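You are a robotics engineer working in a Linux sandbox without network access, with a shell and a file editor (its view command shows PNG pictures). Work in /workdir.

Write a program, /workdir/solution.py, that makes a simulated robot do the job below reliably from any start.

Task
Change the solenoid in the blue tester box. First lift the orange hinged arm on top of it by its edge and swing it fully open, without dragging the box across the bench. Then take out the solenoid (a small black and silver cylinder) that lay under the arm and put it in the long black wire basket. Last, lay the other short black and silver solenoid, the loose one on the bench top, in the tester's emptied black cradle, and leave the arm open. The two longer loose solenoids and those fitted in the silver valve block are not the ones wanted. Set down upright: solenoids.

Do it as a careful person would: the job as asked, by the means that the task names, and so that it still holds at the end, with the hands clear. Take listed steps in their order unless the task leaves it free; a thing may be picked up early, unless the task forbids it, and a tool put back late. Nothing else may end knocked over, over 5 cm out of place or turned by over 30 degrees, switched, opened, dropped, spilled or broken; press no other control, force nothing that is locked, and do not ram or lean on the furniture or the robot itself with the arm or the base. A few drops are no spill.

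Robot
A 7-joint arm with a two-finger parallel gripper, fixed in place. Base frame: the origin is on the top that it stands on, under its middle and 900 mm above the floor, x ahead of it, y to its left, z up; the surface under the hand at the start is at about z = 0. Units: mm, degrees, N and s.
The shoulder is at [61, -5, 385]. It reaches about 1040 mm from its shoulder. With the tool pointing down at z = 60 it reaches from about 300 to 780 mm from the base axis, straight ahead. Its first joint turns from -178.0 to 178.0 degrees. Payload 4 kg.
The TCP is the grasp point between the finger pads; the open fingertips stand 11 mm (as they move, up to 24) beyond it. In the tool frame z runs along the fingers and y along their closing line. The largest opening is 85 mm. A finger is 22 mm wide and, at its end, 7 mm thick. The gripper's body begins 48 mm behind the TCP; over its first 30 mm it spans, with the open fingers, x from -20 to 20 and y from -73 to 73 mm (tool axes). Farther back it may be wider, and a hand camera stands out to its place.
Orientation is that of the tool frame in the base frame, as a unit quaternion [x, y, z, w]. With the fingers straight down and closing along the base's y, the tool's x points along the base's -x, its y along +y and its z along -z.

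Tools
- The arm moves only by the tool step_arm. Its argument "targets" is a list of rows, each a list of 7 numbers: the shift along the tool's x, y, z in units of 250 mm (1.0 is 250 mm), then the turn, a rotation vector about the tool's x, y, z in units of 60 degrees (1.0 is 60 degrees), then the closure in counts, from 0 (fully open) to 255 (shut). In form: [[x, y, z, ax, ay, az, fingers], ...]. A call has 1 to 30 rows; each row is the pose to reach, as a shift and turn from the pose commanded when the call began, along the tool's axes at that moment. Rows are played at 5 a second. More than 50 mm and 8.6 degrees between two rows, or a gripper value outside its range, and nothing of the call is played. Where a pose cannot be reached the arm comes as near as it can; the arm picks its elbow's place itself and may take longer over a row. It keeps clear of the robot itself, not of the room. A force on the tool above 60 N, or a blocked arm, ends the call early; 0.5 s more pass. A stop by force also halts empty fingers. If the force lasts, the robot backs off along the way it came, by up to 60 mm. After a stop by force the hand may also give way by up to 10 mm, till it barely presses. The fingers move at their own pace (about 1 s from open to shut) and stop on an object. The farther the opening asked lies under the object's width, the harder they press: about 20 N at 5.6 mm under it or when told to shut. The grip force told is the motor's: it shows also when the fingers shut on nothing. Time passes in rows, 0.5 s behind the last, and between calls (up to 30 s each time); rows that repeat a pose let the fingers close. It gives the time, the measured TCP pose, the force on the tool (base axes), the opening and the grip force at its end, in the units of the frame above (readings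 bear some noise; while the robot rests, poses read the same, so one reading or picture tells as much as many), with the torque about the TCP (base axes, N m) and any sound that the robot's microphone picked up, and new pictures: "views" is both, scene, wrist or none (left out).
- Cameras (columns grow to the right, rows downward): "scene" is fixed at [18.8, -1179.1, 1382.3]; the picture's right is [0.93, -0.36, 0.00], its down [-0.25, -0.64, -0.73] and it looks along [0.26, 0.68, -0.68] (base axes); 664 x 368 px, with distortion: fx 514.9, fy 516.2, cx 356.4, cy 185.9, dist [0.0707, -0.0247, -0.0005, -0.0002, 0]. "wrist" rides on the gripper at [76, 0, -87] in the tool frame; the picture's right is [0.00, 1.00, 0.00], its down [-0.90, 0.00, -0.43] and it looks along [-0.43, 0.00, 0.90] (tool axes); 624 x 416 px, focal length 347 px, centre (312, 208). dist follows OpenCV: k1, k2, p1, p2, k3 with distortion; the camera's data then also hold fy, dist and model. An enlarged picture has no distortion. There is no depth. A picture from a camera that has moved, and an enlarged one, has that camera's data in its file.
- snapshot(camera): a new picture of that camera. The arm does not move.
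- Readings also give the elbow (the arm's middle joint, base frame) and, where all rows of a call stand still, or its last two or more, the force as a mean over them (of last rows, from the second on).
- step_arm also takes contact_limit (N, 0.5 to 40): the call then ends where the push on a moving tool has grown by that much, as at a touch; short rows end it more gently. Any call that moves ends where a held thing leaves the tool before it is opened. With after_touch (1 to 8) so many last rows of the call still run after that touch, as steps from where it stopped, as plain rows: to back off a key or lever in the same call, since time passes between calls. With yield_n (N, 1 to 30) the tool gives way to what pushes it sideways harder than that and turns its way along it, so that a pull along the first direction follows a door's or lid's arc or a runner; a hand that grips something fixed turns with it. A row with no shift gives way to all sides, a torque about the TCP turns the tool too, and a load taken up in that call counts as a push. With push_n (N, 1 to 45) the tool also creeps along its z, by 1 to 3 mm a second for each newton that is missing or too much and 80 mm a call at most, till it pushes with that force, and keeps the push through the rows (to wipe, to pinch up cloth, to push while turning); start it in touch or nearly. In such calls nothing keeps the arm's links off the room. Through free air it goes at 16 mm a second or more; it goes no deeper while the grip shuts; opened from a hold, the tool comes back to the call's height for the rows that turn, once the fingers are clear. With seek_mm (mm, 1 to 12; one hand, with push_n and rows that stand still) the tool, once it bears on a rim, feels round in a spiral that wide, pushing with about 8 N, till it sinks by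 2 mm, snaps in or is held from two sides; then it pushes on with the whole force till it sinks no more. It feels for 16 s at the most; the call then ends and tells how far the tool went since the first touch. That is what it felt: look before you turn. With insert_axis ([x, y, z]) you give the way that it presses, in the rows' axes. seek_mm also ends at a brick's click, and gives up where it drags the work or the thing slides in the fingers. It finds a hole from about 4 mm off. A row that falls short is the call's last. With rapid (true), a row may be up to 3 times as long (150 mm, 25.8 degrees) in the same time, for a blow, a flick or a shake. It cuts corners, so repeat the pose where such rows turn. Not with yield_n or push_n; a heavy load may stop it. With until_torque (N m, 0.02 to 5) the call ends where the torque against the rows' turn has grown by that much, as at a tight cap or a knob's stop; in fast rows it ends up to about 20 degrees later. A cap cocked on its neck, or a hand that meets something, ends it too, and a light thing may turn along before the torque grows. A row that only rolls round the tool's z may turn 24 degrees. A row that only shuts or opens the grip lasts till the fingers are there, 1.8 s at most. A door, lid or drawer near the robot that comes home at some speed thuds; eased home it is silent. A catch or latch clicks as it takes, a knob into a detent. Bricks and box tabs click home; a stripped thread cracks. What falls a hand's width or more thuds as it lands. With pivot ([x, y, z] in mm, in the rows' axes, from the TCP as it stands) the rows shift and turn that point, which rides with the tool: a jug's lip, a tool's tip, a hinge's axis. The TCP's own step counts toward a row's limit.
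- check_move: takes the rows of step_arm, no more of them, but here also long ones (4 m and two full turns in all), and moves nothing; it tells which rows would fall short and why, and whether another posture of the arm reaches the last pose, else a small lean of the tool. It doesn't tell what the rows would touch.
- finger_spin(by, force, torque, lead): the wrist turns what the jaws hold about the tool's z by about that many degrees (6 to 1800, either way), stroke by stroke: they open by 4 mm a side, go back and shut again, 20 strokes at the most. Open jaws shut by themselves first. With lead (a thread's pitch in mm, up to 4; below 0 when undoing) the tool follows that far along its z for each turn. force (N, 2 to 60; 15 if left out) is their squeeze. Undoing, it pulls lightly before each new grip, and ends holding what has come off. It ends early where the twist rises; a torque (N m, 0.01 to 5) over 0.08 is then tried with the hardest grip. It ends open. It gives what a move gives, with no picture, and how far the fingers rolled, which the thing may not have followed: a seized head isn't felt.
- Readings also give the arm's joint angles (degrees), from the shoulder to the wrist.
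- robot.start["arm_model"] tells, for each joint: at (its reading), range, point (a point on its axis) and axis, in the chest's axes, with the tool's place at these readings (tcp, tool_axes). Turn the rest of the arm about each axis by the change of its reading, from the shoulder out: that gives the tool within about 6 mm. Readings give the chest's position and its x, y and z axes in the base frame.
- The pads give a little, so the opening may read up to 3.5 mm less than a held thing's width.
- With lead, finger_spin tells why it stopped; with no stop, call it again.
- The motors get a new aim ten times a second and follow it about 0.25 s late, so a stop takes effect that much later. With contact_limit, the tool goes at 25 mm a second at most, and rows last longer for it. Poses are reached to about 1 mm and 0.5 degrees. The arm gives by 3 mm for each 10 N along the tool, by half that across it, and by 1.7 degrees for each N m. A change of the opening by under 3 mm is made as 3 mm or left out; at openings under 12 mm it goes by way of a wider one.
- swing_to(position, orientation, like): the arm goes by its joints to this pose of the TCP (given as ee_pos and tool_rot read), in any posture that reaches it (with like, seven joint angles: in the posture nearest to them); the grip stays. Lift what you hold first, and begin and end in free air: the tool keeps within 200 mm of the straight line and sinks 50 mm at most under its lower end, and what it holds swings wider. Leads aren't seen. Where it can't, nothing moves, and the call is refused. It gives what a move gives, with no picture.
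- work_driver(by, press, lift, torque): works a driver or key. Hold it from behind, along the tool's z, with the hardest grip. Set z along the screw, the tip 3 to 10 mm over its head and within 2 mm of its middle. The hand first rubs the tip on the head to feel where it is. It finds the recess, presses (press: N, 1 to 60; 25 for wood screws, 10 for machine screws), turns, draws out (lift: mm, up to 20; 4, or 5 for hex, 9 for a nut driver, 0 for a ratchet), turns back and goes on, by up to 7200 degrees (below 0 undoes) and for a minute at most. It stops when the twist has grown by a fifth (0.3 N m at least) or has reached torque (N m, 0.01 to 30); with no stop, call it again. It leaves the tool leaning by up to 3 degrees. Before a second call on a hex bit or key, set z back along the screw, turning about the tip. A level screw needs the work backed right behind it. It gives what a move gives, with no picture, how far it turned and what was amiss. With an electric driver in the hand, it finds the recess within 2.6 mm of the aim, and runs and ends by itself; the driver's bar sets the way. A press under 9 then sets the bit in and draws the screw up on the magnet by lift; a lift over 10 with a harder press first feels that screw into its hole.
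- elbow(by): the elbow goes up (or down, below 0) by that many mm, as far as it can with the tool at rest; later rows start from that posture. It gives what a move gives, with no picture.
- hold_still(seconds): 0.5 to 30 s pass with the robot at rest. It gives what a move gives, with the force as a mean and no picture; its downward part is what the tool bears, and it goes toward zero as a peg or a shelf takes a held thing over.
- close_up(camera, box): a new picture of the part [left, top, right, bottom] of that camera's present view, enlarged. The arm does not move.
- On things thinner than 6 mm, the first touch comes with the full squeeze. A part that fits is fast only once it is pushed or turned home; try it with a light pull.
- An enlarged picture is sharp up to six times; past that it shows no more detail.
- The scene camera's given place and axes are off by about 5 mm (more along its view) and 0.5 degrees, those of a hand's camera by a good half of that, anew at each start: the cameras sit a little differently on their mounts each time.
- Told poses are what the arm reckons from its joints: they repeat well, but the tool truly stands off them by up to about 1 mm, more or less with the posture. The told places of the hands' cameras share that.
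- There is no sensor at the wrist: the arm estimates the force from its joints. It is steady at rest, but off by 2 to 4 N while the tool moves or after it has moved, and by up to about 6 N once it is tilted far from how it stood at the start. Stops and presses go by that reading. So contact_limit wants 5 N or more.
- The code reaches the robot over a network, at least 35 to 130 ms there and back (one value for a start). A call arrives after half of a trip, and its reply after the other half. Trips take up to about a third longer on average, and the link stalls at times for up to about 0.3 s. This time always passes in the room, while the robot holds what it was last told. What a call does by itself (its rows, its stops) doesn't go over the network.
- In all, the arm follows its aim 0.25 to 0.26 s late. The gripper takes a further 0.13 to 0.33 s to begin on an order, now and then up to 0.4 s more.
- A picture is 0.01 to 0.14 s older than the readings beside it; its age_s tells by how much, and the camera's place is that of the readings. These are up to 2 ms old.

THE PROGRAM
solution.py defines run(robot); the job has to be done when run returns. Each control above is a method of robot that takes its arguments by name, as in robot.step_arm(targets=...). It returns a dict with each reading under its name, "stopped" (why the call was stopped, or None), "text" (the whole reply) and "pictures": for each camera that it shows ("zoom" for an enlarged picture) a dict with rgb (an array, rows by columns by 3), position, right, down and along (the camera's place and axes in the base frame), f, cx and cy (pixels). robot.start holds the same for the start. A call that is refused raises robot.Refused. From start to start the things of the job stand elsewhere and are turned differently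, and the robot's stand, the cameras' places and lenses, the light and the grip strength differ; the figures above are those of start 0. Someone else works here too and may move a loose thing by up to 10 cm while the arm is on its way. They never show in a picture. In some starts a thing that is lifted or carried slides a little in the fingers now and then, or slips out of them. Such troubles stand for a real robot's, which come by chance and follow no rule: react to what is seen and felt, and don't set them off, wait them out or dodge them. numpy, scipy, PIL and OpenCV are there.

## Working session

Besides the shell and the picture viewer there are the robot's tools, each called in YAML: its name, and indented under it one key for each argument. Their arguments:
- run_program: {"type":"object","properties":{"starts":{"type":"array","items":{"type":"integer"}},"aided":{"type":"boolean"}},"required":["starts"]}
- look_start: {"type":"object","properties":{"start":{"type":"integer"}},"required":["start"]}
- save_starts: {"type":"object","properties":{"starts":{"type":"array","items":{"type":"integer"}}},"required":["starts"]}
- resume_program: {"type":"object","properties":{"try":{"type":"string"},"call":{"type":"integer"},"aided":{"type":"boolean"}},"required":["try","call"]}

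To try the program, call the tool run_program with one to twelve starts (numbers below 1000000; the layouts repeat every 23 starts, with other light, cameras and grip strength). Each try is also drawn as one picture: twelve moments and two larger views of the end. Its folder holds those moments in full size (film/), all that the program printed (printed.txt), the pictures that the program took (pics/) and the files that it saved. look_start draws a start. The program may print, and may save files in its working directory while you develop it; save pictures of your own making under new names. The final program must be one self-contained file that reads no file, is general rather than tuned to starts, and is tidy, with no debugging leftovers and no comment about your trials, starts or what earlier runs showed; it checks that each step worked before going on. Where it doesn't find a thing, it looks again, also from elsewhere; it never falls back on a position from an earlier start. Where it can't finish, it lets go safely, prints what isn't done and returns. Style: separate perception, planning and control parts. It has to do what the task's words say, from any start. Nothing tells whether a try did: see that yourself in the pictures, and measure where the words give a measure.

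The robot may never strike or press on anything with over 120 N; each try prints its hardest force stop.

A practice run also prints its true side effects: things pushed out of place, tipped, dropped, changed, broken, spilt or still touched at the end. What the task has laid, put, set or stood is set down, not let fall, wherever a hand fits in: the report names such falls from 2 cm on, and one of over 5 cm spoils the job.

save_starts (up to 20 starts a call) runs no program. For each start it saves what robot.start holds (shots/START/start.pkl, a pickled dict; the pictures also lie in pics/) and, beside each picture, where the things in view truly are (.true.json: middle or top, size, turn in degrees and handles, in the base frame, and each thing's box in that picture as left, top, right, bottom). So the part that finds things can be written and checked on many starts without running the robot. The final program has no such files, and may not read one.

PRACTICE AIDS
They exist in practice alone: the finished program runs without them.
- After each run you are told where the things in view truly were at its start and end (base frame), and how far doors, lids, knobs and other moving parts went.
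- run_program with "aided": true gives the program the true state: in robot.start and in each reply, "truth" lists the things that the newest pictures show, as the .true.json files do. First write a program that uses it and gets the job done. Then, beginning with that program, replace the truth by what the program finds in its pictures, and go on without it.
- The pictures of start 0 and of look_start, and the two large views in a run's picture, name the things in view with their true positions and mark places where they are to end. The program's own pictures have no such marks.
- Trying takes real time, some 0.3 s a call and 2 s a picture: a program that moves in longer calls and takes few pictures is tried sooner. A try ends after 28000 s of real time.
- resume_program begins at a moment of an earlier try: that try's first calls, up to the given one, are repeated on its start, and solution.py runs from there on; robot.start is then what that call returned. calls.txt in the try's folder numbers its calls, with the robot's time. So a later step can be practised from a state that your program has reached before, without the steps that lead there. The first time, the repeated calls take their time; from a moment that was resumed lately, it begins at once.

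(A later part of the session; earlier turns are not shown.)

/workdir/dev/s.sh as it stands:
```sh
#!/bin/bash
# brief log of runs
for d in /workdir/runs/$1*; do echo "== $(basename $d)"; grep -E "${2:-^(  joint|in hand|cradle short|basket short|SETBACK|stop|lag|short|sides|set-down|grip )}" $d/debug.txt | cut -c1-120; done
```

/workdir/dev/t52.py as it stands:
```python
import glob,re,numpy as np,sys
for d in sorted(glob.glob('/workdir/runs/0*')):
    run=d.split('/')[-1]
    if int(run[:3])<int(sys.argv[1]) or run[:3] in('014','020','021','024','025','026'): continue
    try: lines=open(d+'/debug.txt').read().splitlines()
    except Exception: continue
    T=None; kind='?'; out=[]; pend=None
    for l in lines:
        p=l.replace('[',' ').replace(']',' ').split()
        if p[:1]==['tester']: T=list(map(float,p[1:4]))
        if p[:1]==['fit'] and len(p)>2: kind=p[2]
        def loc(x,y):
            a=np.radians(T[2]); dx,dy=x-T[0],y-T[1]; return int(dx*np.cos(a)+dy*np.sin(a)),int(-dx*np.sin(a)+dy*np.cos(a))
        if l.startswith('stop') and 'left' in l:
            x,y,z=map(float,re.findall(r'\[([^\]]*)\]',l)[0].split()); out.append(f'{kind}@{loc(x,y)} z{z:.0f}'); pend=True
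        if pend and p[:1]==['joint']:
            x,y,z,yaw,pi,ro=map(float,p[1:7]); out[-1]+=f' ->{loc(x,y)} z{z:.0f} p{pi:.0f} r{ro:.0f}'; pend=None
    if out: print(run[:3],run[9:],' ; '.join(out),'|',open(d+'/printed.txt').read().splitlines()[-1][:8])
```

run_program:
  starts: [140,141,142,143,144,145,146,147,148,149,150,151]

```text
start 140: the program ran to its end; ended at 166 s after 82 calls; force stops 0; side effects: none; picture: runs/027_start140/film.png
truly, at the start (base frame, mm): probe arm middle [526.0, 74.0, 115.0], turned to 0.1 degrees (shut -9.0, open 106.0); spare solenoid middle [515.0, 51.0, 94.0], turned -45.0 degrees; lock-up solenoid middle [302.0, -225.0, 16.0], turned 80.0 degrees; tester cradle top [509.0, 57.0, 79.0], turned -45.0 degrees; solenoid tester middle [509.0, 57.0, 60.0], turned -45.0 degrees; solenoid tester plug middle [688.0, 292.0, 200.0], turned -45.0 degrees; ultrasonic bath plug middle [490.0, 490.0, 270.0], turned -45.0 degrees; bath lid middle [276.0, 361.0, 205.0], turned -45.0 degrees; solenoid tester cord middle [628.0, 229.0, 38.0]; bath heat key middle [280.0, 224.0, 45.0], slid to -0.0 (shut 0.0, open 2.0); ultrasonic bath cord middle [447.0, 474.0, 68.0]
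truly, at the end (base frame, mm): probe arm middle [564.0, 112.0, 152.0], turned to 106.0 degrees (shut -9.0, open 106.0); spare solenoid middle [858.0, 1.0, 19.0], turned -48.0 degrees; lock-up solenoid middle [510.0, 57.0, 95.0], turned -45.0 degrees; tester cradle top [509.0, 57.0, 79.0], turned -45.0 degrees; solenoid tester middle [509.0, 57.0, 60.0], turned -45.0 degrees; tester on key middle [480.0, -29.0, 35.0], slid to -0.0 (shut 0.0, open 2.0); test key middle [509.0, -57.0, 35.0], slid to -0.0 (shut 0.0, open 2.0); solenoid tester plug middle [688.0, 292.0, 200.0], turned -45.0 degrees; solenoid tester cord middle [628.0, 229.0, 38.0]; servo cover middle [339.0, -85.0, 6.0], turned -45.0 degrees; steel parts dish middle [438.0, -170.0, 21.0], turned -45.0 degrees; bath heat key middle [280.0, 224.0, 45.0], slid to -0.0 (shut 0.0, open 2.0); funnel middle [240.0, 14.0, 63.0], turned -45.0 degrees; bath lid middle [276.0, 361.0, 205.0], turned -45.0 degrees; bath start key middle [252.0, 252.0, 45.0], slid to -0.0 (shut 0.0, open 2.0); ultrasonic bath plug middle [490.0, 490.0, 270.0], turned -45.0 degrees
truly, parts that move: probe arm turns from -9 (shut) to 106 (open) degrees: 0.1 at the start, 0.1 to 106 on the way, 106 at the end; bath heat key slides from 0 (shut) to 2 (open) mm: -0 at the start, -0 to -0 on the way, -0 at the end; tester on key slides from 0 (shut) to 2 (open) mm: -0 at the start, -0 to -0 on the way, -0 at the end; test key slides from 0 (shut) to 2 (open) mm: -0 at the start, -0 to -0 on the way, -0 at the end; bath start key slides from 0 (shut) to 2 (open) mm: -0 at the start, -0 to -0 on the way, -0 at the end
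Done: the old solenoid is in the basket, the new one in the cradle, and the orange arm is open.

start 141: the program ran to its end; ended at 173 s after 85 calls; force stops 0; side effects: none; picture: runs/027_start141/film.png
truly, at the start (base frame, mm): probe arm middle [562.0, 109.0, 115.0], turned to 0.1 degrees (shut -9.0, open 106.0); spare solenoid middle [550.0, 86.0, 94.0], turned -45.0 degrees; mesh basket top [952.0, -55.0, 5.0], turned 149.0 degrees; lock-up solenoid middle [218.0, -317.0, 16.0], turned -9.0 degrees; tester cradle top [544.0, 92.0, 79.0], turned -45.0 degrees; solenoid tester middle [544.0, 92.0, 60.0], turned -45.0 degrees; bath lid middle [311.0, 396.0, 205.0], turned -45.0 degrees; ultrasonic bath plug middle [525.0, 526.0, 270.0], turned -45.0 degrees; solenoid tester plug middle [723.0, 328.0, 200.0], turned -45.0 degrees; bath heat key middle [315.0, 259.0, 45.0], slid to -0.0 (shut 0.0, open 2.0); ultrasonic bath middle [311.0, 396.0, 93.0], turned -45.0 degrees
truly, at the end (base frame, mm): probe arm middle [600.0, 147.0, 152.0], turned to 106.0 degrees (shut -9.0, open 106.0); spare solenoid middle [883.0, -2.0, 19.0], turned -34.0 degrees; mesh basket top [952.0, -55.0, 5.0], turned 149.0 degrees; lock-up solenoid middle [545.0, 93.0, 95.0], turned -45.0 degrees; tester cradle top [544.0, 92.0, 79.0], turned -45.0 degrees; solenoid tester middle [544.0, 92.0, 60.0], turned -45.0 degrees; tester on key middle [516.0, 7.0, 35.0], slid to -0.0 (shut 0.0, open 2.0); test key middle [544.0, -22.0, 35.0], slid to -0.0 (shut 0.0, open 2.0); solenoid tester plug middle [723.0, 328.0, 200.0], turned -45.0 degrees; solenoid tester cord middle [664.0, 264.0, 38.0]; servo cover middle [375.0, -49.0, 6.0], turned -45.0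 degrees; steel parts dish middle [474.0, -134.0, 21.0], turned -45.0 degrees; bath heat key middle [315.0, 259.0, 45.0], slid to -0.0 (shut 0.0, open 2.0); funnel middle [276.0, 50.0, 63.0], turned -45.0 degrees; bath lid middle [311.0, 396.0, 205.0], turned -45.0 degrees; ultrasonic bath plug middle [525.0, 526.0, 270.0], turned -45.0 degrees
truly, parts that move: probe arm turns from -9 (shut) to 106 (open) degrees: 0.1 at the start, 0.1 to 106 on the way, 106 at the end; bath heat key slides from 0 (shut) to 2 (open) mm: -0 at the start, -0 to -0 on the way, -0 at the end; tester on key slides from 0 (shut) to 2 (open) mm: -0 at the start, -0 to -0 on the way, -0 at the end; test key slides from 0 (shut) to 2 (open) mm: -0 at the start, -0 to -0 on the way, -0 at the end
Done: the old solenoid is in the basket, the new one in the cradle, and the orange arm is open.

start 142: the program ran to its end; ended at 192 s after 94 calls; force stops 0; side effects: none; picture: runs/027_start142/film.png
truly, at the start (base frame, mm): probe arm middle [597.0, 74.0, 115.0], turned to 0.1 degrees (shut -9.0, open 106.0); spare solenoid middle [586.0, 51.0, 94.0], turned -45.0 degrees; mesh basket top [916.0, -106.0, 5.0], turned -30.0 degrees; lock-up solenoid middle [294.0, -270.0, 16.0], turned -81.0 degrees; tester cradle top [580.0, 57.0, 79.0], turned -45.0 degrees; solenoid tester middle [580.0, 57.0, 60.0], turned -45.0 degrees; test key middle [579.0, -57.0, 35.0], slid to -0.0 (shut 0.0, open 2.0); tester on key middle [551.0, -29.0, 35.0], slid to -0.0 (shut 0.0, open 2.0); steel parts dish middle [509.0, -170.0, 21.0], turned -45.0 degrees; servo cover middle [410.0, -85.0, 6.0], turned -45.0 degrees; funnel middle [311.0, 14.0, 63.0], turned -45.0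 degrees
truly, at the end (base frame, mm): probe arm middle [635.0, 112.0, 152.0], turned to 106.0 degrees (shut -9.0, open 106.0); spare solenoid middle [838.0, -50.0, 20.0], turned -34.0 degrees; mesh basket top [916.0, -106.0, 5.0], turned -30.0 degrees; lock-up solenoid middle [580.0, 56.0, 95.0], turned -45.0 degrees; tester cradle top [580.0, 57.0, 79.0], turned -45.0 degrees; solenoid tester middle [580.0, 57.0, 60.0], turned -45.0 degrees; tester on key middle [551.0, -29.0, 35.0], slid to -0.0 (shut 0.0, open 2.0); test key middle [579.0, -57.0, 35.0], slid to -0.0 (shut 0.0, open 2.0); solenoid tester plug middle [759.0, 292.0, 200.0], turned -45.0 degrees; solenoid tester cord middle [699.0, 229.0, 38.0]; servo cover middle [410.0, -85.0, 6.0], turned -45.0 degrees; steel parts dish middle [509.0, -170.0, 21.0], turned -45.0 degrees; bath heat key middle [351.0, 224.0, 45.0], slid to -0.0 (shut 0.0, open 2.0); funnel middle [311.0, 14.0, 63.0], turned -45.0 degrees; bath lid middle [346.0, 361.0, 205.0], turned -45.0 degrees; mesh basket middle [916.0, -106.0, 72.0], turned -30.0 degrees
truly, parts that move: probe arm turns from -9 (shut) to 106 (open) degrees: 0.1 at the start, 0.1 to 106 on the way, 106 at the end; test key slides from 0 (shut) to 2 (open) mm: -0 at the start, -0 to -0 on the way, -0 at the end; tester on key slides from 0 (shut) to 2 (open) mm: -0 at the start, -0 to -0 on the way, -0 at the end; bath heat key slides from 0 (shut) to 2 (open) mm: -0 at the start, -0 to -0 on the way, -0 at the end
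Done: the old solenoid is in the basket, the new one in the cradle, and the orange arm is open.

start 143: the program ran to its end; ended at 173 s after 84 calls; force stops 0; side effects: none; picture: runs/027_start143/film.png
truly, at the start (base frame, mm): probe arm middle [455.0, 215.0, 115.0], turned to 0.1 degrees (shut -9.0, open 106.0); spare solenoid middle [444.0, 192.0, 94.0], turned -45.0 degrees; mesh basket top [875.0, 51.0, 5.0], turned -42.0 degrees; lock-up solenoid middle [350.0, -166.0, 16.0], turned -55.0 degrees; tester cradle top [438.0, 198.0, 79.0], turned -45.0 degrees; solenoid tester middle [438.0, 198.0, 60.0], turned -45.0 degrees; solenoid tester plug middle [617.0, 434.0, 200.0], turned -45.0 degrees; solenoid tester cord middle [558.0, 370.0, 38.0]; ultrasonic bath plug middle [419.0, 632.0, 270.0], turned -45.0 degrees; bath lid middle [205.0, 502.0, 205.0], turned -45.0 degrees
truly, at the end (base frame, mm): probe arm middle [494.0, 254.0, 152.0], turned to 106.0 degrees (shut -9.0, open 106.0); spare solenoid middle [793.0, 120.0, 19.0], turned -42.0 degrees; mesh basket top [875.0, 51.0, 5.0], turned -42.0 degrees; lock-up solenoid middle [439.0, 198.0, 95.0], turned -45.0 degrees; tester cradle top [438.0, 198.0, 79.0], turned -45.0 degrees; solenoid tester middle [438.0, 198.0, 60.0], turned -45.0 degrees; tester on key middle [410.0, 113.0, 35.0], slid to -0.0 (shut 0.0, open 2.0); test key middle [438.0, 84.0, 35.0], slid to -0.0 (shut 0.0, open 2.0); solenoid tester plug middle [617.0, 434.0, 200.0], turned -45.0 degrees; solenoid tester cord middle [558.0, 370.0, 38.0]; servo cover middle [269.0, 57.0, 6.0], turned -45.0 degrees; steel parts dish middle [368.0, -28.0, 21.0], turned -45.0 degrees; bath heat key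 middle [209.0, 365.0, 45.0], slid to -0.0 (shut 0.0, open 2.0); funnel middle [170.0, 156.0, 63.0], turned -45.0 degrees; bath lid middle [205.0, 502.0, 205.0], turned -45.0 degrees; ultrasonic bath plug middle [419.0, 632.0, 270.0], turned -45.0 degrees
truly, parts that move: probe arm turns from -9 (shut) to 106 (open) degrees: 0.1 at the start, 0.1 to 106 on the way, 106 at the end; tester on key slides from 0 (shut) to 2 (open) mm: -0 at the start, -0 to -0 on the way, -0 at the end; test key slides from 0 (shut) to 2 (open) mm: -0 at the start, -0 to -0 on the way, -0 at the end; pliers handle turns from 0 (shut) to 24 (open) degrees: -0 at the start, -0 to -0 on the way, -0 at the end; bath heat key slides from 0 (shut) to 2 (open) mm: -0 at the start, -0 to -0 on the way, -0 at the end
Done: the old solenoid is in the basket, the new one in the cradle, and the orange arm is open.

start 144: the program ran to its end; ended at 168 s after 85 calls; force stops 0; side effects: none; picture: runs/027_start144/film.png
truly, at the start (base frame, mm): probe arm middle [562.0, 39.0, 115.0], turned to 0.1 degrees (shut -9.0, open 106.0); spare solenoid middle [550.0, 15.0, 94.0], turned -45.0 degrees; mesh basket top [916.0, -198.0, 5.0], turned -75.0 degrees; lock-up solenoid middle [321.0, -246.0, 16.0], turned -54.0 degrees; tester cradle top [544.0, 21.0, 79.0], turned -45.0 degrees; solenoid tester middle [544.0, 21.0, 60.0], turned -45.0 degrees; tester on key middle [516.0, -64.0, 35.0], slid to -0.0 (shut 0.0, open 2.0); solenoid tester plug middle [723.0, 257.0, 200.0], turned -45.0 degrees; test key middle [544.0, -92.0, 35.0], slid to -0.0 (shut 0.0, open 2.0); bath lid middle [311.0, 325.0, 205.0], turned -45.0 degrees; solenoid tester cord middle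 [664.0, 193.0, 38.0]; funnel middle [276.0, -21.0, 63.0], turned -45.0 degrees; servo cover middle [375.0, -120.0, 6.0], turned -45.0 degrees; steel parts dish middle [474.0, -205.0, 21.0], turned -45.0 degrees; ultrasonic bath plug middle [525.0, 455.0, 270.0], turned -45.0 degrees
truly, at the end (base frame, mm): probe arm middle [600.0, 77.0, 152.0], turned to 106.0 degrees (shut -9.0, open 106.0); spare solenoid middle [916.0, -109.0, 19.0], turned -78.0 degrees; mesh basket top [916.0, -198.0, 5.0], turned -75.0 degrees; lock-up solenoid middle [545.0, 22.0, 95.0], turned -45.0 degrees; tester cradle top [544.0, 21.0, 79.0], turned -45.0 degrees; solenoid tester middle [544.0, 21.0, 60.0], turned -45.0 degrees; tester on key middle [516.0, -64.0, 35.0], slid to -0.0 (shut 0.0, open 2.0); test key middle [544.0, -92.0, 35.0], slid to -0.0 (shut 0.0, open 2.0); solenoid tester plug middle [723.0, 257.0, 200.0], turned -45.0 degrees; solenoid tester cord middle [664.0, 193.0, 38.0]; servo cover middle [375.0, -120.0, 6.0], turned -45.0 degrees; steel parts dish middle [474.0, -205.0, 21.0], turned -45.0 degrees; bath heat key middle [315.0, 188.0, 45.0], slid to -0.0 (shut 0.0, open 2.0); funnel middle [276.0, -21.0, 63.0], turned -45.0 degrees; bath lid middle [311.0, 325.0, 205.0], turned -45.0 degrees
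truly, parts that move: probe arm turns from -9 (shut) to 106 (open) degrees: 0.1 at the start, 0.1 to 106 on the way, 106 at the end; tester on key slides from 0 (shut) to 2 (open) mm: -0 at the start, -0 to -0 on the way, -0 at the end; test key slides from 0 (shut) to 2 (open) mm: -0 at the start, -0 to -0 on the way, -0 at the end; bath heat key slides from 0 (shut) to 2 (open) mm: -0 at the start, -0 to -0 on the way, -0 at the end
Done: the old solenoid is in the basket, the new one in the cradle, and the orange arm is open.

start 145: the program ran to its end; ended at 234 s after 116 calls; force stops 0; side effects: none; picture: runs/027_start145/film.png
truly, at the start (base frame, mm): probe arm middle [562.0, 109.0, 115.0], turned to 0.1 degrees (shut -9.0, open 106.0); spare solenoid middle [550.0, 86.0, 94.0], turned -45.0 degrees; mesh basket top [890.0, -99.0, 5.0], turned -25.0 degrees; lock-up solenoid middle [172.0, -226.0, 16.0], turned 136.0 degrees; tester cradle top [544.0, 92.0, 79.0], turned -45.0 degrees; solenoid tester middle [544.0, 92.0, 60.0], turned -45.0 degrees; tester on key middle [516.0, 7.0, 35.0], slid to -0.0 (shut 0.0, open 2.0); test key middle [544.0, -22.0, 35.0], slid to -0.0 (shut 0.0, open 2.0)
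truly, at the end (base frame, mm): probe arm middle [600.0, 147.0, 152.0], turned to 106.0 degrees (shut -9.0, open 106.0); spare solenoid middle [883.0, -108.0, 19.0], turned -29.0 degrees; mesh basket top [890.0, -99.0, 5.0], turned -25.0 degrees; lock-up solenoid middle [544.0, 93.0, 95.0], turned 136.0 degrees; tester cradle top [544.0, 92.0, 79.0], turned -45.0 degrees; solenoid tester middle [544.0, 92.0, 60.0], turned -45.0 degrees; tester on key middle [516.0, 7.0, 35.0], slid to -0.0 (shut 0.0, open 2.0); test key middle [544.0, -22.0, 35.0], slid to -0.0 (shut 0.0, open 2.0); solenoid tester plug middle [723.0, 327.0, 200.0], turned -45.0 degrees; solenoid tester cord middle [664.0, 264.0, 38.0]; servo cover middle [375.0, -49.0, 6.0], turned -45.0 degrees; steel parts dish middle [474.0, -134.0, 21.0], turned -45.0 degrees; bath heat key middle [316.0, 259.0, 45.0], slid to -0.0 (shut 0.0, open 2.0); funnel middle [276.0, 49.0, 63.0], turned -45.0 degrees; bath lid middle [311.0, 396.0, 205.0], turned -45.0 degrees
truly, parts that move: probe arm turns from -9 (shut) to 106 (open) degrees: 0.1 at the start, 0.1 to 106 on the way, 106 at the end; tester on key slides from 0 (shut) to 2 (open) mm: -0 at the start, -0 to -0 on the way, -0 at the end; test key slides from 0 (shut) to 2 (open) mm: -0 at the start, -0 to -0 on the way, -0 at the end; bath heat key slides from 0 (shut) to 2 (open) mm: -0 at the start, -0 to -0 on the way, -0 at the end
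Trying again: the solenoid slipped out of the fingers.
Trying again: the solenoid slipped out of the fingers.
Trying again: the solenoid slipped out of the fingers.
Not done: turn the old solenoid upright (it lies in the basket where the hand cannot take it).

start 146: the program ran to its end; ended at 280 s after 134 calls; force stops 0; side effects: none; picture: runs/027_start146/film.png
truly, at the start (base frame, mm): probe arm middle [526.0, 74.0, 115.0], turned to 0.1 degrees (shut -9.0, open 106.0); spare solenoid middle [515.0, 51.0, 94.0], turned -45.0 degrees; mesh basket top [969.0, -99.0, 5.0], turned -46.0 degrees; lock-up solenoid middle [216.0, -212.0, 16.0], turned -36.0 degrees; tester cradle top [509.0, 57.0, 79.0], turned -45.0 degrees; solenoid tester middle [509.0, 57.0, 60.0], turned -45.0 degrees; test key middle [509.0, -57.0, 35.0], slid to -0.0 (shut 0.0, open 2.0); tester on key middle [480.0, -29.0, 35.0], slid to -0.0 (shut 0.0, open 2.0); steel parts dish middle [438.0, -170.0, 21.0], turned -45.0 degrees
truly, at the end (base frame, mm): probe arm middle [564.0, 112.0, 152.0], turned to 106.0 degrees (shut -9.0, open 106.0); spare solenoid middle [936.0, -32.0, 19.0], turned -57.0 degrees; mesh basket top [969.0, -99.0, 5.0], turned -46.0 degrees; lock-up solenoid middle [510.0, 58.0, 95.0], turned -45.0 degrees; tester cradle top [509.0, 57.0, 79.0], turned -45.0 degrees; solenoid tester middle [509.0, 57.0, 60.0], turned -45.0 degrees; tester on key middle [480.0, -29.0, 35.0], slid to -0.0 (shut 0.0, open 2.0); test key middle [509.0, -57.0, 35.0], slid to -0.0 (shut 0.0, open 2.0); solenoid tester plug middle [688.0, 292.0, 200.0], turned -45.0 degrees; solenoid tester cord middle [628.0, 229.0, 38.0]; servo cover middle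 [339.0, -85.0, 6.0], turned -45.0 degrees; steel parts dish middle [438.0, -170.0, 21.0], turned -45.0 degrees; bath heat key middle [280.0, 224.0, 45.0], slid to -0.0 (shut 0.0, open 2.0); funnel middle [240.0, 14.0, 63.0], turned -45.0 degrees; bath lid middle [276.0, 361.0, 205.0], turned -45.0 degrees
truly, parts that move: probe arm turns from -9 (shut) to 106 (open) degrees: 0.1 at the start, 0.1 to 106 on the way, 106 at the end; test key slides from 0 (shut) to 2 (open) mm: -0 at the start, -0 to -0 on the way, -0 at the end; tester on key slides from 0 (shut) to 2 (open) mm: -0 at the start, -0 to -0 on the way, -0 at the end; bath heat key slides from 0 (shut) to 2 (open) mm: -0 at the start, -0 to -0 on the way, -0 at the end
Trying again: the solenoid slipped out of the fingers.
Done: the old solenoid is in the basket, the new one in the cradle, and the orange arm is open.

start 147: the program ran to its end; ended at 197 s after 97 calls; force stops 0; side effects: none; picture: runs/027_start147/film.png
truly, at the start (base frame, mm): probe arm middle [562.0, 109.0, 115.0], turned to 0.1 degrees (shut -9.0, open 106.0); spare solenoid middle [550.0, 86.0, 94.0], turned -45.0 degrees; mesh basket top [914.0, -107.0, 5.0], turned 147.0 degrees; lock-up solenoid middle [503.0, -326.0, 16.0], turned -50.0 degrees; tester cradle top [544.0, 92.0, 79.0], turned -45.0 degrees; solenoid tester middle [544.0, 92.0, 60.0], turned -45.0 degrees; bath lid middle [311.0, 396.0, 205.0], turned -45.0 degrees; ultrasonic bath plug middle [525.0, 526.0, 270.0], turned -45.0 degrees; solenoid tester plug middle [723.0, 328.0, 200.0], turned -45.0 degrees; bath heat key middle [315.0, 259.0, 45.0], slid to -0.0 (shut 0.0, open 2.0); bath start key middle [287.0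, 287.0, 45.0], slid to -0.0 (shut 0.0, open 2.0); ultrasonic bath middle [311.0, 396.0, 93.0], turned -45.0 degrees
truly, at the end (base frame, mm): probe arm middle [600.0, 147.0, 152.0], turned to 106.0 degrees (shut -9.0, open 106.0); spare solenoid middle [839.0, -40.0, 19.0], turned -36.0 degrees; mesh basket top [914.0, -107.0, 5.0], turned 147.0 degrees; lock-up solenoid middle [545.0, 92.0, 95.0], turned -45.0 degrees; tester cradle top [544.0, 92.0, 79.0], turned -45.0 degrees; solenoid tester middle [544.0, 92.0, 60.0], turned -45.0 degrees; tester on key middle [516.0, 7.0, 35.0], slid to -0.0 (shut 0.0, open 2.0); test key middle [544.0, -22.0, 35.0], slid to -0.0 (shut 0.0, open 2.0); solenoid tester plug middle [723.0, 328.0, 200.0], turned -45.0 degrees; solenoid tester cord middle [664.0, 264.0, 38.0]; servo cover middle [375.0, -49.0, 6.0], turned -45.0 degrees; steel parts dish middle [474.0, -134.0, 21.0], turned -45.0 degrees; bath heat key middle [315.0, 259.0, 45.0], slid to -0.0 (shut 0.0, open 2.0); funnel middle [276.0, 50.0, 63.0], turned -45.0 degrees; bath lid middle [311.0, 396.0, 205.0], turned -45.0 degrees; bath start key middle [287.0, 287.0, 45.0], slid to -0.0 (shut 0.0, open 2.0)
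truly, parts that move: probe arm turns from -9 (shut) to 106 (open) degrees: 0.1 at the start, 0.1 to 106 on the way, 106 at the end; bath heat key slides from 0 (shut) to 2 (open) mm: -0 at the start, -0 to -0 on the way, -0 at the end; bath start key slides from 0 (shut) to 2 (open) mm: -0 at the start, -0 to -0 on the way, -0 at the end; tester on key slides from 0 (shut) to 2 (open) mm: -0 at the start, -0 to -0 on the way, -0 at the end; test key slides from 0 (shut) to 2 (open) mm: -0 at the start, -0 to -0 on the way, -0 at the end; pliers handle turns from 0 (shut) to 24 (open) degrees: -0 at the start, -0 to -0 on the way, -0 at the end
Trying again: the new solenoid is no longer where it was.
Done: the old solenoid is in the basket, the new one in the cradle, and the orange arm is open.

start 148: the program ran to its end; ended at 168 s after 85 calls; force stops 0; side effects: none; picture: runs/027_start148/film.png
truly, at the start (base frame, mm): probe arm middle [491.0, 109.0, 115.0], turned to 0.1 degrees (shut -9.0, open 106.0); spare solenoid middle [480.0, 86.0, 94.0], turned -45.0 degrees; lock-up solenoid middle [187.0, -361.0, 16.0], turned 38.0 degrees; tester cradle top [474.0, 92.0, 79.0], turned -45.0 degrees; solenoid tester middle [474.0, 92.0, 60.0], turned -45.0 degrees; bath lid middle [240.0, 396.0, 205.0], turned -45.0 degrees; ultrasonic bath plug middle [455.0, 526.0, 270.0], turned -45.0 degrees; solenoid tester plug middle [653.0, 328.0, 200.0], turned -45.0 degrees; ultrasonic bath middle [240.0, 396.0, 93.0], turned -45.0 degrees; ultrasonic bath cord middle [411.0, 509.0, 68.0]; lid middle [169.0, 665.0, 216.0], turned -45.0 degrees
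truly, at the end (base frame, mm): probe arm middle [529.0, 147.0, 152.0], turned to 106.0 degrees (shut -9.0, open 106.0); spare solenoid middle [784.0, -29.0, 19.0], turned -51.0 degrees; mesh basket top [851.0, -83.0, 5.0], turned 130.0 degrees; lock-up solenoid middle [473.0, 92.0, 95.0], turned -45.0 degrees; tester cradle top [474.0, 92.0, 79.0], turned -45.0 degrees; solenoid tester middle [474.0, 92.0, 60.0], turned -45.0 degrees; tester on key middle [445.0, 7.0, 35.0], slid to -0.0 (shut 0.0, open 2.0); test key middle [473.0, -22.0, 35.0], slid to -0.0 (shut 0.0, open 2.0); solenoid tester plug middle [653.0, 328.0, 200.0], turned -45.0 degrees; solenoid tester cord middle [593.0, 264.0, 38.0]; servo cover middle [304.0, -49.0, 6.0], turned -45.0 degrees; steel parts dish middle [403.0, -134.0, 21.0], turned -45.0 degrees; bath heat key middle [245.0, 259.0, 45.0], slid to -0.0 (shut 0.0, open 2.0); funnel middle [205.0, 50.0, 63.0], turned -45.0 degrees; bath lid middle [240.0, 396.0, 205.0], turned -45.0 degrees; ultrasonic bath plug middle [455.0, 526.0, 270.0], turned -45.0 degrees
truly, parts that move: probe arm turns from -9 (shut) to 106 (open) degrees: 0.1 at the start, 0.1 to 106 on the way, 106 at the end; tester on key slides from 0 (shut) to 2 (open) mm: -0 at the start, -0 to -0 on the way, -0 at the end; test key slides from 0 (shut) to 2 (open) mm: -0 at the start, -0 to -0 on the way, -0 at the end; bath heat key slides from 0 (shut) to 2 (open) mm: -0 at the start, -0 to -0 on the way, -0 at the end
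Done: the old solenoid is in the basket, the new one in the cradle, and the orange arm is open.

start 149: the program ran to its end; ended at 237 s after 118 calls; force stops 0; side effects: none; picture: runs/027_start149/film.png
truly, at the start (base frame, mm): probe arm middle [526.0, 74.0, 115.0], turned to 0.1 degrees (shut -9.0, open 106.0); spare solenoid middle [515.0, 51.0, 94.0], turned -45.0 degrees; mesh basket top [880.0, -60.0, 5.0], turned -61.0 degrees; lock-up solenoid middle [346.0, -534.0, 16.0], turned -33.0 degrees; tester cradle top [509.0, 57.0, 79.0], turned -45.0 degrees; solenoid tester middle [509.0, 57.0, 60.0], turned -45.0 degrees; solenoid tester plug middle [688.0, 292.0, 200.0], turned -45.0 degrees; ultrasonic bath plug middle [490.0, 490.0, 270.0], turned -45.0 degrees; bath lid middle [276.0, 361.0, 205.0], turned -45.0 degrees; solenoid tester cord middle [628.0, 229.0, 38.0]; ultrasonic bath middle [276.0, 361.0, 93.0], turned -45.0 degrees; ultrasonic bath cord middle [447.0, 474.0, 68.0]
truly, at the end (base frame, mm): probe arm middle [564.0, 112.0, 152.0], turned to 106.0 degrees (shut -9.0, open 106.0); spare solenoid middle [840.0, 17.0, 20.0], turned -61.0 degrees; mesh basket top [880.0, -60.0, 5.0], turned -61.0 degrees; lock-up solenoid middle [510.0, 56.0, 95.0], turned -45.0 degrees; tester cradle top [509.0, 57.0, 79.0], turned -45.0 degrees; solenoid tester middle [509.0, 57.0, 60.0], turned -45.0 degrees; tester on key middle [480.0, -29.0, 35.0], slid to -0.0 (shut 0.0, open 2.0); test key middle [509.0, -57.0, 35.0], slid to -0.0 (shut 0.0, open 2.0); solenoid tester plug middle [688.0, 292.0, 200.0], turned -45.0 degrees; solenoid tester cord middle [628.0, 229.0, 38.0]; servo cover middle [339.0, -85.0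, 6.0], turned -45.0 degrees; steel parts dish middle [438.0, -170.0, 21.0], turned -45.0 degrees; bath heat key middle [280.0, 224.0, 45.0], slid to -0.0 (shut 0.0, open 2.0); funnel middle [240.0, 14.0, 63.0], turned -45.0 degrees; bath lid middle [276.0, 361.0, 205.0], turned -45.0 degrees; ultrasonic bath plug middle [490.0, 490.0, 270.0], turned -45.0 degrees
truly, parts that move: probe arm turns from -9 (shut) to 106 (open) degrees: 0.1 at the start, 0.1 to 106 on the way, 106 at the end; tester on key slides from 0 (shut) to 2 (open) mm: -0 at the start, -0 to -0 on the way, -0 at the end; test key slides from 0 (shut) to 2 (open) mm: -0 at the start, -0 to -0 on the way, -0 at the end; pliers handle turns from 0 (shut) to 24 (open) degrees: -0 at the start, -0 to -0 on the way, -0 at the end; bath heat key slides from 0 (shut) to 2 (open) mm: -0 at the start, -0 to -0 on the way, -0 at the end
Trying again: the solenoid slipped out of the fingers.
Done: the old solenoid is in the basket, the new one in the cradle, and the orange arm is open.

start 150: the program ran to its end; ended at 194 s after 100 calls; force stops 0; side effects: none; picture: runs/027_start150/film.png
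truly, at the start (base frame, mm): probe arm middle [526.0, 74.0, 115.0], turned to 0.1 degrees (shut -9.0, open 106.0); spare solenoid middle [515.0, 51.0, 94.0], turned -45.0 degrees; mesh basket top [833.0, -171.0, 5.0], turned -59.0 degrees; lock-up solenoid middle [218.0, -186.0, 16.0], turned -138.0 degrees; tester cradle top [509.0, 57.0, 79.0], turned -45.0 degrees; solenoid tester middle [509.0, 57.0, 60.0], turned -45.0 degrees; steel parts dish middle [438.0, -170.0, 21.0], turned -45.0 degrees; test key middle [509.0, -57.0, 35.0], slid to -0.0 (shut 0.0, open 2.0); tester on key middle [480.0, -29.0, 35.0], slid to -0.0 (shut 0.0, open 2.0)
truly, at the end (base frame, mm): probe arm middle [564.0, 112.0, 152.0], turned to 106.0 degrees (shut -9.0, open 106.0); spare solenoid middle [772.0, -107.0, 19.0], turned -62.0 degrees; mesh basket top [833.0, -171.0, 5.0], turned -59.0 degrees; lock-up solenoid middle [509.0, 56.0, 95.0], turned 135.0 degrees; tester cradle top [509.0, 57.0, 79.0], turned -45.0 degrees; solenoid tester middle [509.0, 57.0, 60.0], turned -45.0 degrees; tester on key middle [480.0, -29.0, 35.0], slid to -0.0 (shut 0.0, open 2.0); test key middle [509.0, -57.0, 35.0], slid to -0.0 (shut 0.0, open 2.0); solenoid tester plug middle [688.0, 292.0, 200.0], turned -45.0 degrees; solenoid tester cord middle [628.0, 229.0, 38.0]; servo cover middle [339.0, -85.0, 6.0], turned -45.0 degrees; steel parts dish middle [438.0, -170.0, 21.0], turned -45.0 degrees; bath heat key middle [280.0, 224.0, 45.0], slid to -0.0 (shut 0.0, open 2.0); funnel middle [240.0, 14.0, 63.0], turned -45.0 degrees; bath lid middle [276.0, 361.0, 205.0], turned -45.0 degrees; ultrasonic bath plug middle [490.0, 490.0, 270.0], turned -45.0 degrees
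truly, parts that move: probe arm turns from -9 (shut) to 106 (open) degrees: 0.1 at the start, 0.1 to 106 on the way, 106 at the end; test key slides from 0 (shut) to 2 (open) mm: -0 at the start, -0 to -0 on the way, -0 at the end; tester on key slides from 0 (shut) to 2 (open) mm: -0 at the start, -0 to -0 on the way, -0 at the end; pliers handle turns from 0 (shut) to 24 (open) degrees: -0 at the start, -0 to -0 on the way, -0 at the end; bath heat key slides from 0 (shut) to 2 (open) mm: -0 at the start, -0 to -0 on the way, -0 at the end
Trying again: the new solenoid is no longer where it was.
Done: the old solenoid is in the basket, the new one in the cradle, and the orange arm is open.

start 151: the program ran to its end; ended at 208 s after 107 calls; force stops 0; side effects: none; picture: runs/027_start151/film.png
truly, at the start (base frame, mm): probe arm middle [562.0, 39.0, 115.0], turned to 0.1 degrees (shut -9.0, open 106.0); spare solenoid middle [550.0, 15.0, 94.0], turned -45.0 degrees; mesh basket top [914.0, -174.0, 5.0], turned -30.0 degrees; lock-up solenoid middle [202.0, -391.0, 16.0], turned 91.0 degrees; tester cradle top [544.0, 21.0, 79.0], turned -45.0 degrees; solenoid tester middle [544.0, 21.0, 60.0], turned -45.0 degrees; test key middle [544.0, -92.0, 35.0], slid to -0.0 (shut 0.0, open 2.0); tester on key middle [516.0, -64.0, 35.0], slid to -0.0 (shut 0.0, open 2.0); steel parts dish middle [474.0, -205.0, 21.0], turned -45.0 degrees; servo cover middle [375.0, -120.0, 6.0], turned -45.0 degrees; funnel middle [276.0, -21.0, 63.0], turned -45.0 degrees
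truly, at the end (base frame, mm): probe arm middle [600.0, 77.0, 152.0], turned to 106.0 degrees (shut -9.0, open 106.0); spare solenoid middle [836.0, -120.0, 19.0], turned -36.0 degrees; mesh basket top [914.0, -174.0, 5.0], turned -30.0 degrees; lock-up solenoid middle [545.0, 21.0, 95.0], turned -45.0 degrees; tester cradle top [544.0, 21.0, 79.0], turned -45.0 degrees; solenoid tester middle [544.0, 21.0, 60.0], turned -45.0 degrees; tester on key middle [516.0, -64.0, 35.0], slid to -0.0 (shut 0.0, open 2.0); test key middle [544.0, -92.0, 35.0], slid to -0.0 (shut 0.0, open 2.0); solenoid tester cord middle [664.0, 193.0, 38.0]; servo cover middle [375.0, -120.0, 6.0], turned -45.0 degrees; steel parts dish middle [474.0, -205.0, 21.0], turned -45.0 degrees; bath heat key middle [315.0, 188.0, 45.0], slid to -0.0 (shut 0.0, open 2.0); funnel middle [276.0, -21.0, 63.0], turned -45.0 degrees; bath lid middle [311.0, 325.0, 205.0], turned -45.0 degrees; ultrasonic bath plug middle [525.0, 455.0, 270.0], turned -45.0 degrees
truly, parts that move: probe arm turns from -9 (shut) to 106 (open) degrees: 0.1 at the start, 0.1 to 106 on the way, 106 at the end; test key slides from 0 (shut) to 2 (open) mm: -0 at the start, -0 to -0 on the way, -0 at the end; tester on key slides from 0 (shut) to 2 (open) mm: -0 at the start, -0 to -0 on the way, -0 at the end; pliers handle turns from 0 (shut) to 24 (open) degrees: -0 at the start, -0 to -0 on the way, -0 at the end; bath heat key slides from 0 (shut) to 2 (open) mm: -0 at the start, -0 to -0 on the way, -0 at the end
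Trying again: the new solenoid is no longer where it was.
Done: the old solenoid is in the basket, the new one in the cradle, and the orange arm is open.
```

```bash
cd /workdir/dev; python t52.py 27; grep -v -E '^  #|^kinds' ../runs/027_start145/debug.txt | cut -c1-170 | sed -n '/set-down/,$p' | head -48; ./s.sh 027 '^(set-down|basket short)' | tr '\n' ' ' | sed 's/== /\n/g' | cut -c1-330
```

```text
027 145 old@(293, 51) z206 ->(-45, -487) z12 p-1 r-0 ; new@(-42, -490) z62 ->(-47, -487) z12 p-1 r-0 ; new@(-43, -492) z75 ->(-36, -484) z12 p-0 r-0 | Not done
027 146 new@(39, -312) z246 ->(18, -340) z11 p-1 r-110 | Done: th
027 149 old@(11, -7) z173 ->(21, 1) z91 p-1 r-60 | Done: th
set-down 51.3 [-84.6 -18.5 -1.4 -6.8 -3.8] 4.75 9.64
set-down 51.3 [-77.5 -24.5 -2.1 -9.5 -6.3] 1.05 5.65
confirm [552.0 84.5 91.1] -45.0 -1.10 -0.22 51.4
  joint [551.8 85.0 91.0] -44.5 0.76 -0.13 45.1
grip 51.2 40.0
stop stopped in row 14: the held thing left the tool; the command [789.8 -76.4 205.5] [-0.1 0.8 0.5]
SETBACK the solenoid slipped out of the fingers
fit wrist old 35 [818.1 -65.2 24.4] -84.1 12.5 156.2 19.8
fit scene old 24 [883.2 -97.7 21.3] -150.2 11.4 129.3 25.7
fit scene old 24 [865.0 118.0 19.8] -14.0 0.34 -166.7 16.9
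fit scene old 24 [748.4 -299.6 19.4] 4.43 8.35 178.2 13.3
fit scene old 24 [778.1 284.5 13.8] 109.4 22.4 111.1 15.9
fit wrist old 50 [758.8 -111.0 19.8] -114.2 -10.7 -177.9 18.2
fit wrist old 50 [750.4 -106.9 20.3] -114.7 -10.8 158.4 18.8
fit wrist old 50 [819.1 -138.9 20.3] -115.2 -10.6 165.7 18.7
fit wrist old 50 [755.6 0.2 24.7] 153.6 -8.91 158.1 21.0
fit wrist old 50 [884.5 -111.1 16.8] -29.1 -0.62 -30.9 38.7
fit wrist old 35 [884.6 -111.1 16.8] -29.1 -0.57 -30.5 41.5
grasp inf None None
fit scene new 24 [277.9 675.4 20.2] 103.1 -15.8 -159.6 19.4
fit scene new 24 [171.5 -218.1 12.7] 136.0 -1.36 0.60 42.4
fit wrist new 35 [169.7 -222.7 12.3] 136.0 -0.56 0.06 45.7
grasp 22.0 54.5 [12.0 9.0 -55.1]
confirm [170.6 -223.3 11.7] 135.9 -0.08 -0.41 54.1
  joint [170.2 -223.2 12.0] 136.3 -0.75 -0.17 41.9
grip 54.0 37.7
stop stopped in row 5: the held thing left the tool; the commande [170.2 -227.3 62.2] [-1.3 0.0 0.0]
SETBACK the solenoid slipped out of the fingers
fit wrist new 35 [168.7 -221.5 12.2] 136.8 -0.44 0.18 43.9
grasp 22.1 54.5 [11.9 9.1 -54.2]
confirm [169.6 -222.3 11.9] 136.7 -0.02 -0.33 54.2
  joint [169.2 -222.1 12.1] 137.2 -0.90 -0.19 42.0
grip 54.0 37.8
stop stopped in row 7: the held thing left the tool; the commande [168.4 -227.4 75.4] [-0.4 0.7 0.8]
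SETBACK the solenoid slipped out of the fingers
fit wrist new 35 [178.4 -227.0 12.2] 136.1 -0.52 0.21 44.3
grasp 22.1 54.5 [12.2 8.7 -56.5]
confirm [178.5 -227.4 11.9] 136.0 0.05 -0.61 53.9
  joint [178.6 -227.0 11.5] 136.2 -0.45 -0.20 47.2
grip 54.0 37.6
refit [-0.2 -1.1] -0.30 0.66
in hand [-0.2 0.1 -6.3] [-0.3 1.0 0.6] 46.7
   rolled 1.02 47.6
   slid [-0.2 -0.0 -6.5]
cradle short 0.63 0.00 [-0.6 -0.9 -1.6]
fit wrist new 35 [541.1 95.4 92.2] 136.0 0.64 0.30 48.9
refit [-1.1 -0.6] 0.00 0.62
arm 109.0 0.90

027_start140 set-down 51.3 [-78.2 -11.3 -3.0 -15.1 0.6] 8.87 23.3 set-down 51.3 [-90.6 0.9 -2.2 -7.0 9.5] 11.3 19.9 set-down 10.0 [-93.9 22.4 -9.0 -0.6 17.1] 0.00 2.02 basket short 0.56 0.00 [0.0 -1.2 0.3] 
027_start141 set-down 51.3 [-82.5 4.2 -4.9 -12.7 12.7] 17.9 38.7 set-down 51.3 [-84.0 26.3 0.6 -13.4 15.2] 14.2 33.1 set-down 10.0 [-82.5 11.4 0.1 -12.9 11.7] 0.00 5.47 basket short 0.32 0.00 [-1.7 1.6 0.3] 
027_start142 set-down 51.3 [-79.8 -13.7 -2.6 -12.5 -1.2] 6.48 16.5 set-down 51.3 [-76.9 -12.6 -2.1 -12.7 -0.4] 4.55 13.0 set-down 10.0 [-95.2 12.8 -0.5 -4.0 12.8] 0.00 2.45 basket short 0.74 0.00 [-2.0 0.2 1.8] 
027_start143 set-down 51.3 [-84.1 -17.6 -0.7 -1.4 3.6] 9.63 11.3 set-down 51.3 [-84.8 -17.0 1.4 -1.7 3.2] 6.37 7.98 set-down 10.0 [-106.6 -3.0 -0.3 -0.2 4.1] 0.00 0.40 basket short 0.39 0.00 [0.5 -0.5 0.7] 
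027_start144 set-down 51.3 [-87.1 20.4 -0.5 -0.1 27.1] 31.7 34.1 set-down 51.3 [-86.8 21.4 0.1 -0.2 27.1] 28.7 31.3 set-down 10.0 [-87.5 24.2 -1.0 -2.4 24.3] 5.53 9.25 set-down 10.0 [-88.9 26.3 -0.2 -1.8 24.8] 5.95 9.47 basket short 0.72 5.95 [0.1 -0.6 -0.5] 
027_start145 set-down 51.3 [-84.6 -18.5 -1.4 -6.8 -3.8] 4.75 9.64 set-down 51.3 [-77.5 -24.5 -2.1 -9.5 -6.3] 1.05 5.65 
027_start146 set-down 51.3 [-71.9 25.2 -1.9 -23.6 16.1] 19.7 60.3 set-down 51.3 [-80.3 15.3 -8.9 -14.0 21.7] 25.5 56.3 set-down 10.0 [-65.6 24.0 -5.7 -23.3 15.5] 0.00 9.67 basket short 1.74 0.00 [-1.5 -2.6 1.4] 
027_start147 set-down 51.3 [-77.7 -11.7 -1.4 -12.1 -0.3] 6.48 16.1 set-down 51.3 [-75.9 -12.2 -2.5 -12.7 -0.3] 4.75 13.4 set-down 10.0 [-97.3 16.7 -1.3 -2.1 14.6] 0.00 1.98 basket short 0.62 0.00 [0.4 -1.2 -0.9] 
027_start148 set-down 51.3 [-92.7 -14.9 -2.6 -0.3 -1.8] 6.52 6.99 set-down 51.3 [-87.2 -16.7 -0.7 -2.2 -3.0] 2.56 3.98 basket short 0.33 2.56 [0.8 0.1 -0.2] 
027_start149 set-down 51.3 [-100.8 4.0 -0.5 0.0 10.0] 14.4 15.2 set-down 51.3 [-86.1 -6.7 1.5 -0.4 9.4] 10.7 12.0 set-down 10.0 [-86.3 3.0 0.2 -0.1 10.9] 0.00 0.92 set-down 51.3 [-100.8 4.0 -0.5 0.0 10.0] 14.4 15.2 set-down 51.3 [-86.1 -6.7 1.5 -0.4 9.4] 10.7 12.0 set-down 10.0 [-86.3 3.0 0.2 -0.1 10.9] 0.00 0.92 basket short 0.
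027_start150 set-down 51.3 [-95.5 -15.0 -1.8 -0.3 -2.0] 6.43 6.91 set-down 51.3 [-89.3 -19.0 -2.3 -0.3 -2.4] 3.40 3.85 basket short 0.50 3.40 [-1.5 1.2 -1.3] 
027_start151 set-down 51.3 [-89.3 1.5 -7.8 -8.3 8.3] 12.8 23.8 set-down 51.3 [-60.4 -17.4 -0.6 -17.4 -3.3] 3.35 13.6 set-down 10.0 [-93.9 9.3 -3.5 -7.6 8.3] 0.00 3.49 basket short 0.73 0.00 [-0.4 -0.4 0.1] 
```

```bash
cd /workdir/runs; ls 027_start145 027_start145/film | tr '\n' ' '; echo; for r in 026_start9 026_start7 026_start1 025_start4 025_start2; do echo $r; grep 'truth' $r/debug.txt | grep -E 'spare' | tail -1;  grep 'truth' $r/debug.txt | grep -E 'lock' | tail -1; done
```

```text
027_start145: calls.txt debug.txt film film.png log.pkl pics printed.txt solution.py  027_start145/film: 00_0s.png 01_15s.png 02_37s.png 03_52s.png 04_72s.png 05_93s.png 06_104s.png 07_118s.png 08_143s.png 09_169s.png 10_203s.png 11_234s.png 
026_start9
   truth spare [535.0 169.0 88.0] 127.0 tilt 90 [74.0 101.0]
   truth lock- [503.0 -326.0 16.0] -50.0 tilt 0 [0.0 31.0]
026_start7
   truth spare [407.0 253.0 16.0] -105.0 tilt 30 [-4.0 37.0]
   truth lock- [173.0 -226.0 16.0] 136.0 tilt 0 [0.0 31.0]
026_start1
   truth spare [822.0 -6.0 20.0] 110.0 tilt 0 [4.0 35.0]
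   truth lock- [360.0 58.0 27.0] -48.0 tilt 90 [0.0 54.0]
025_start4
   truth spare [623.0 14.0 87.0] -135.0 tilt 90 [75.0 99.0]
   truth lock- [294.0 -270.0 16.0] -81.0 tilt 0 [0.0 31.0]
025_start2
   truth spare [505.0 109.0 94.0] 71.0 tilt 103 [66.0 122.0]
   truth lock- [302.0 -225.0 16.0] 80.0 tilt 0 [0.0 31.0]
```

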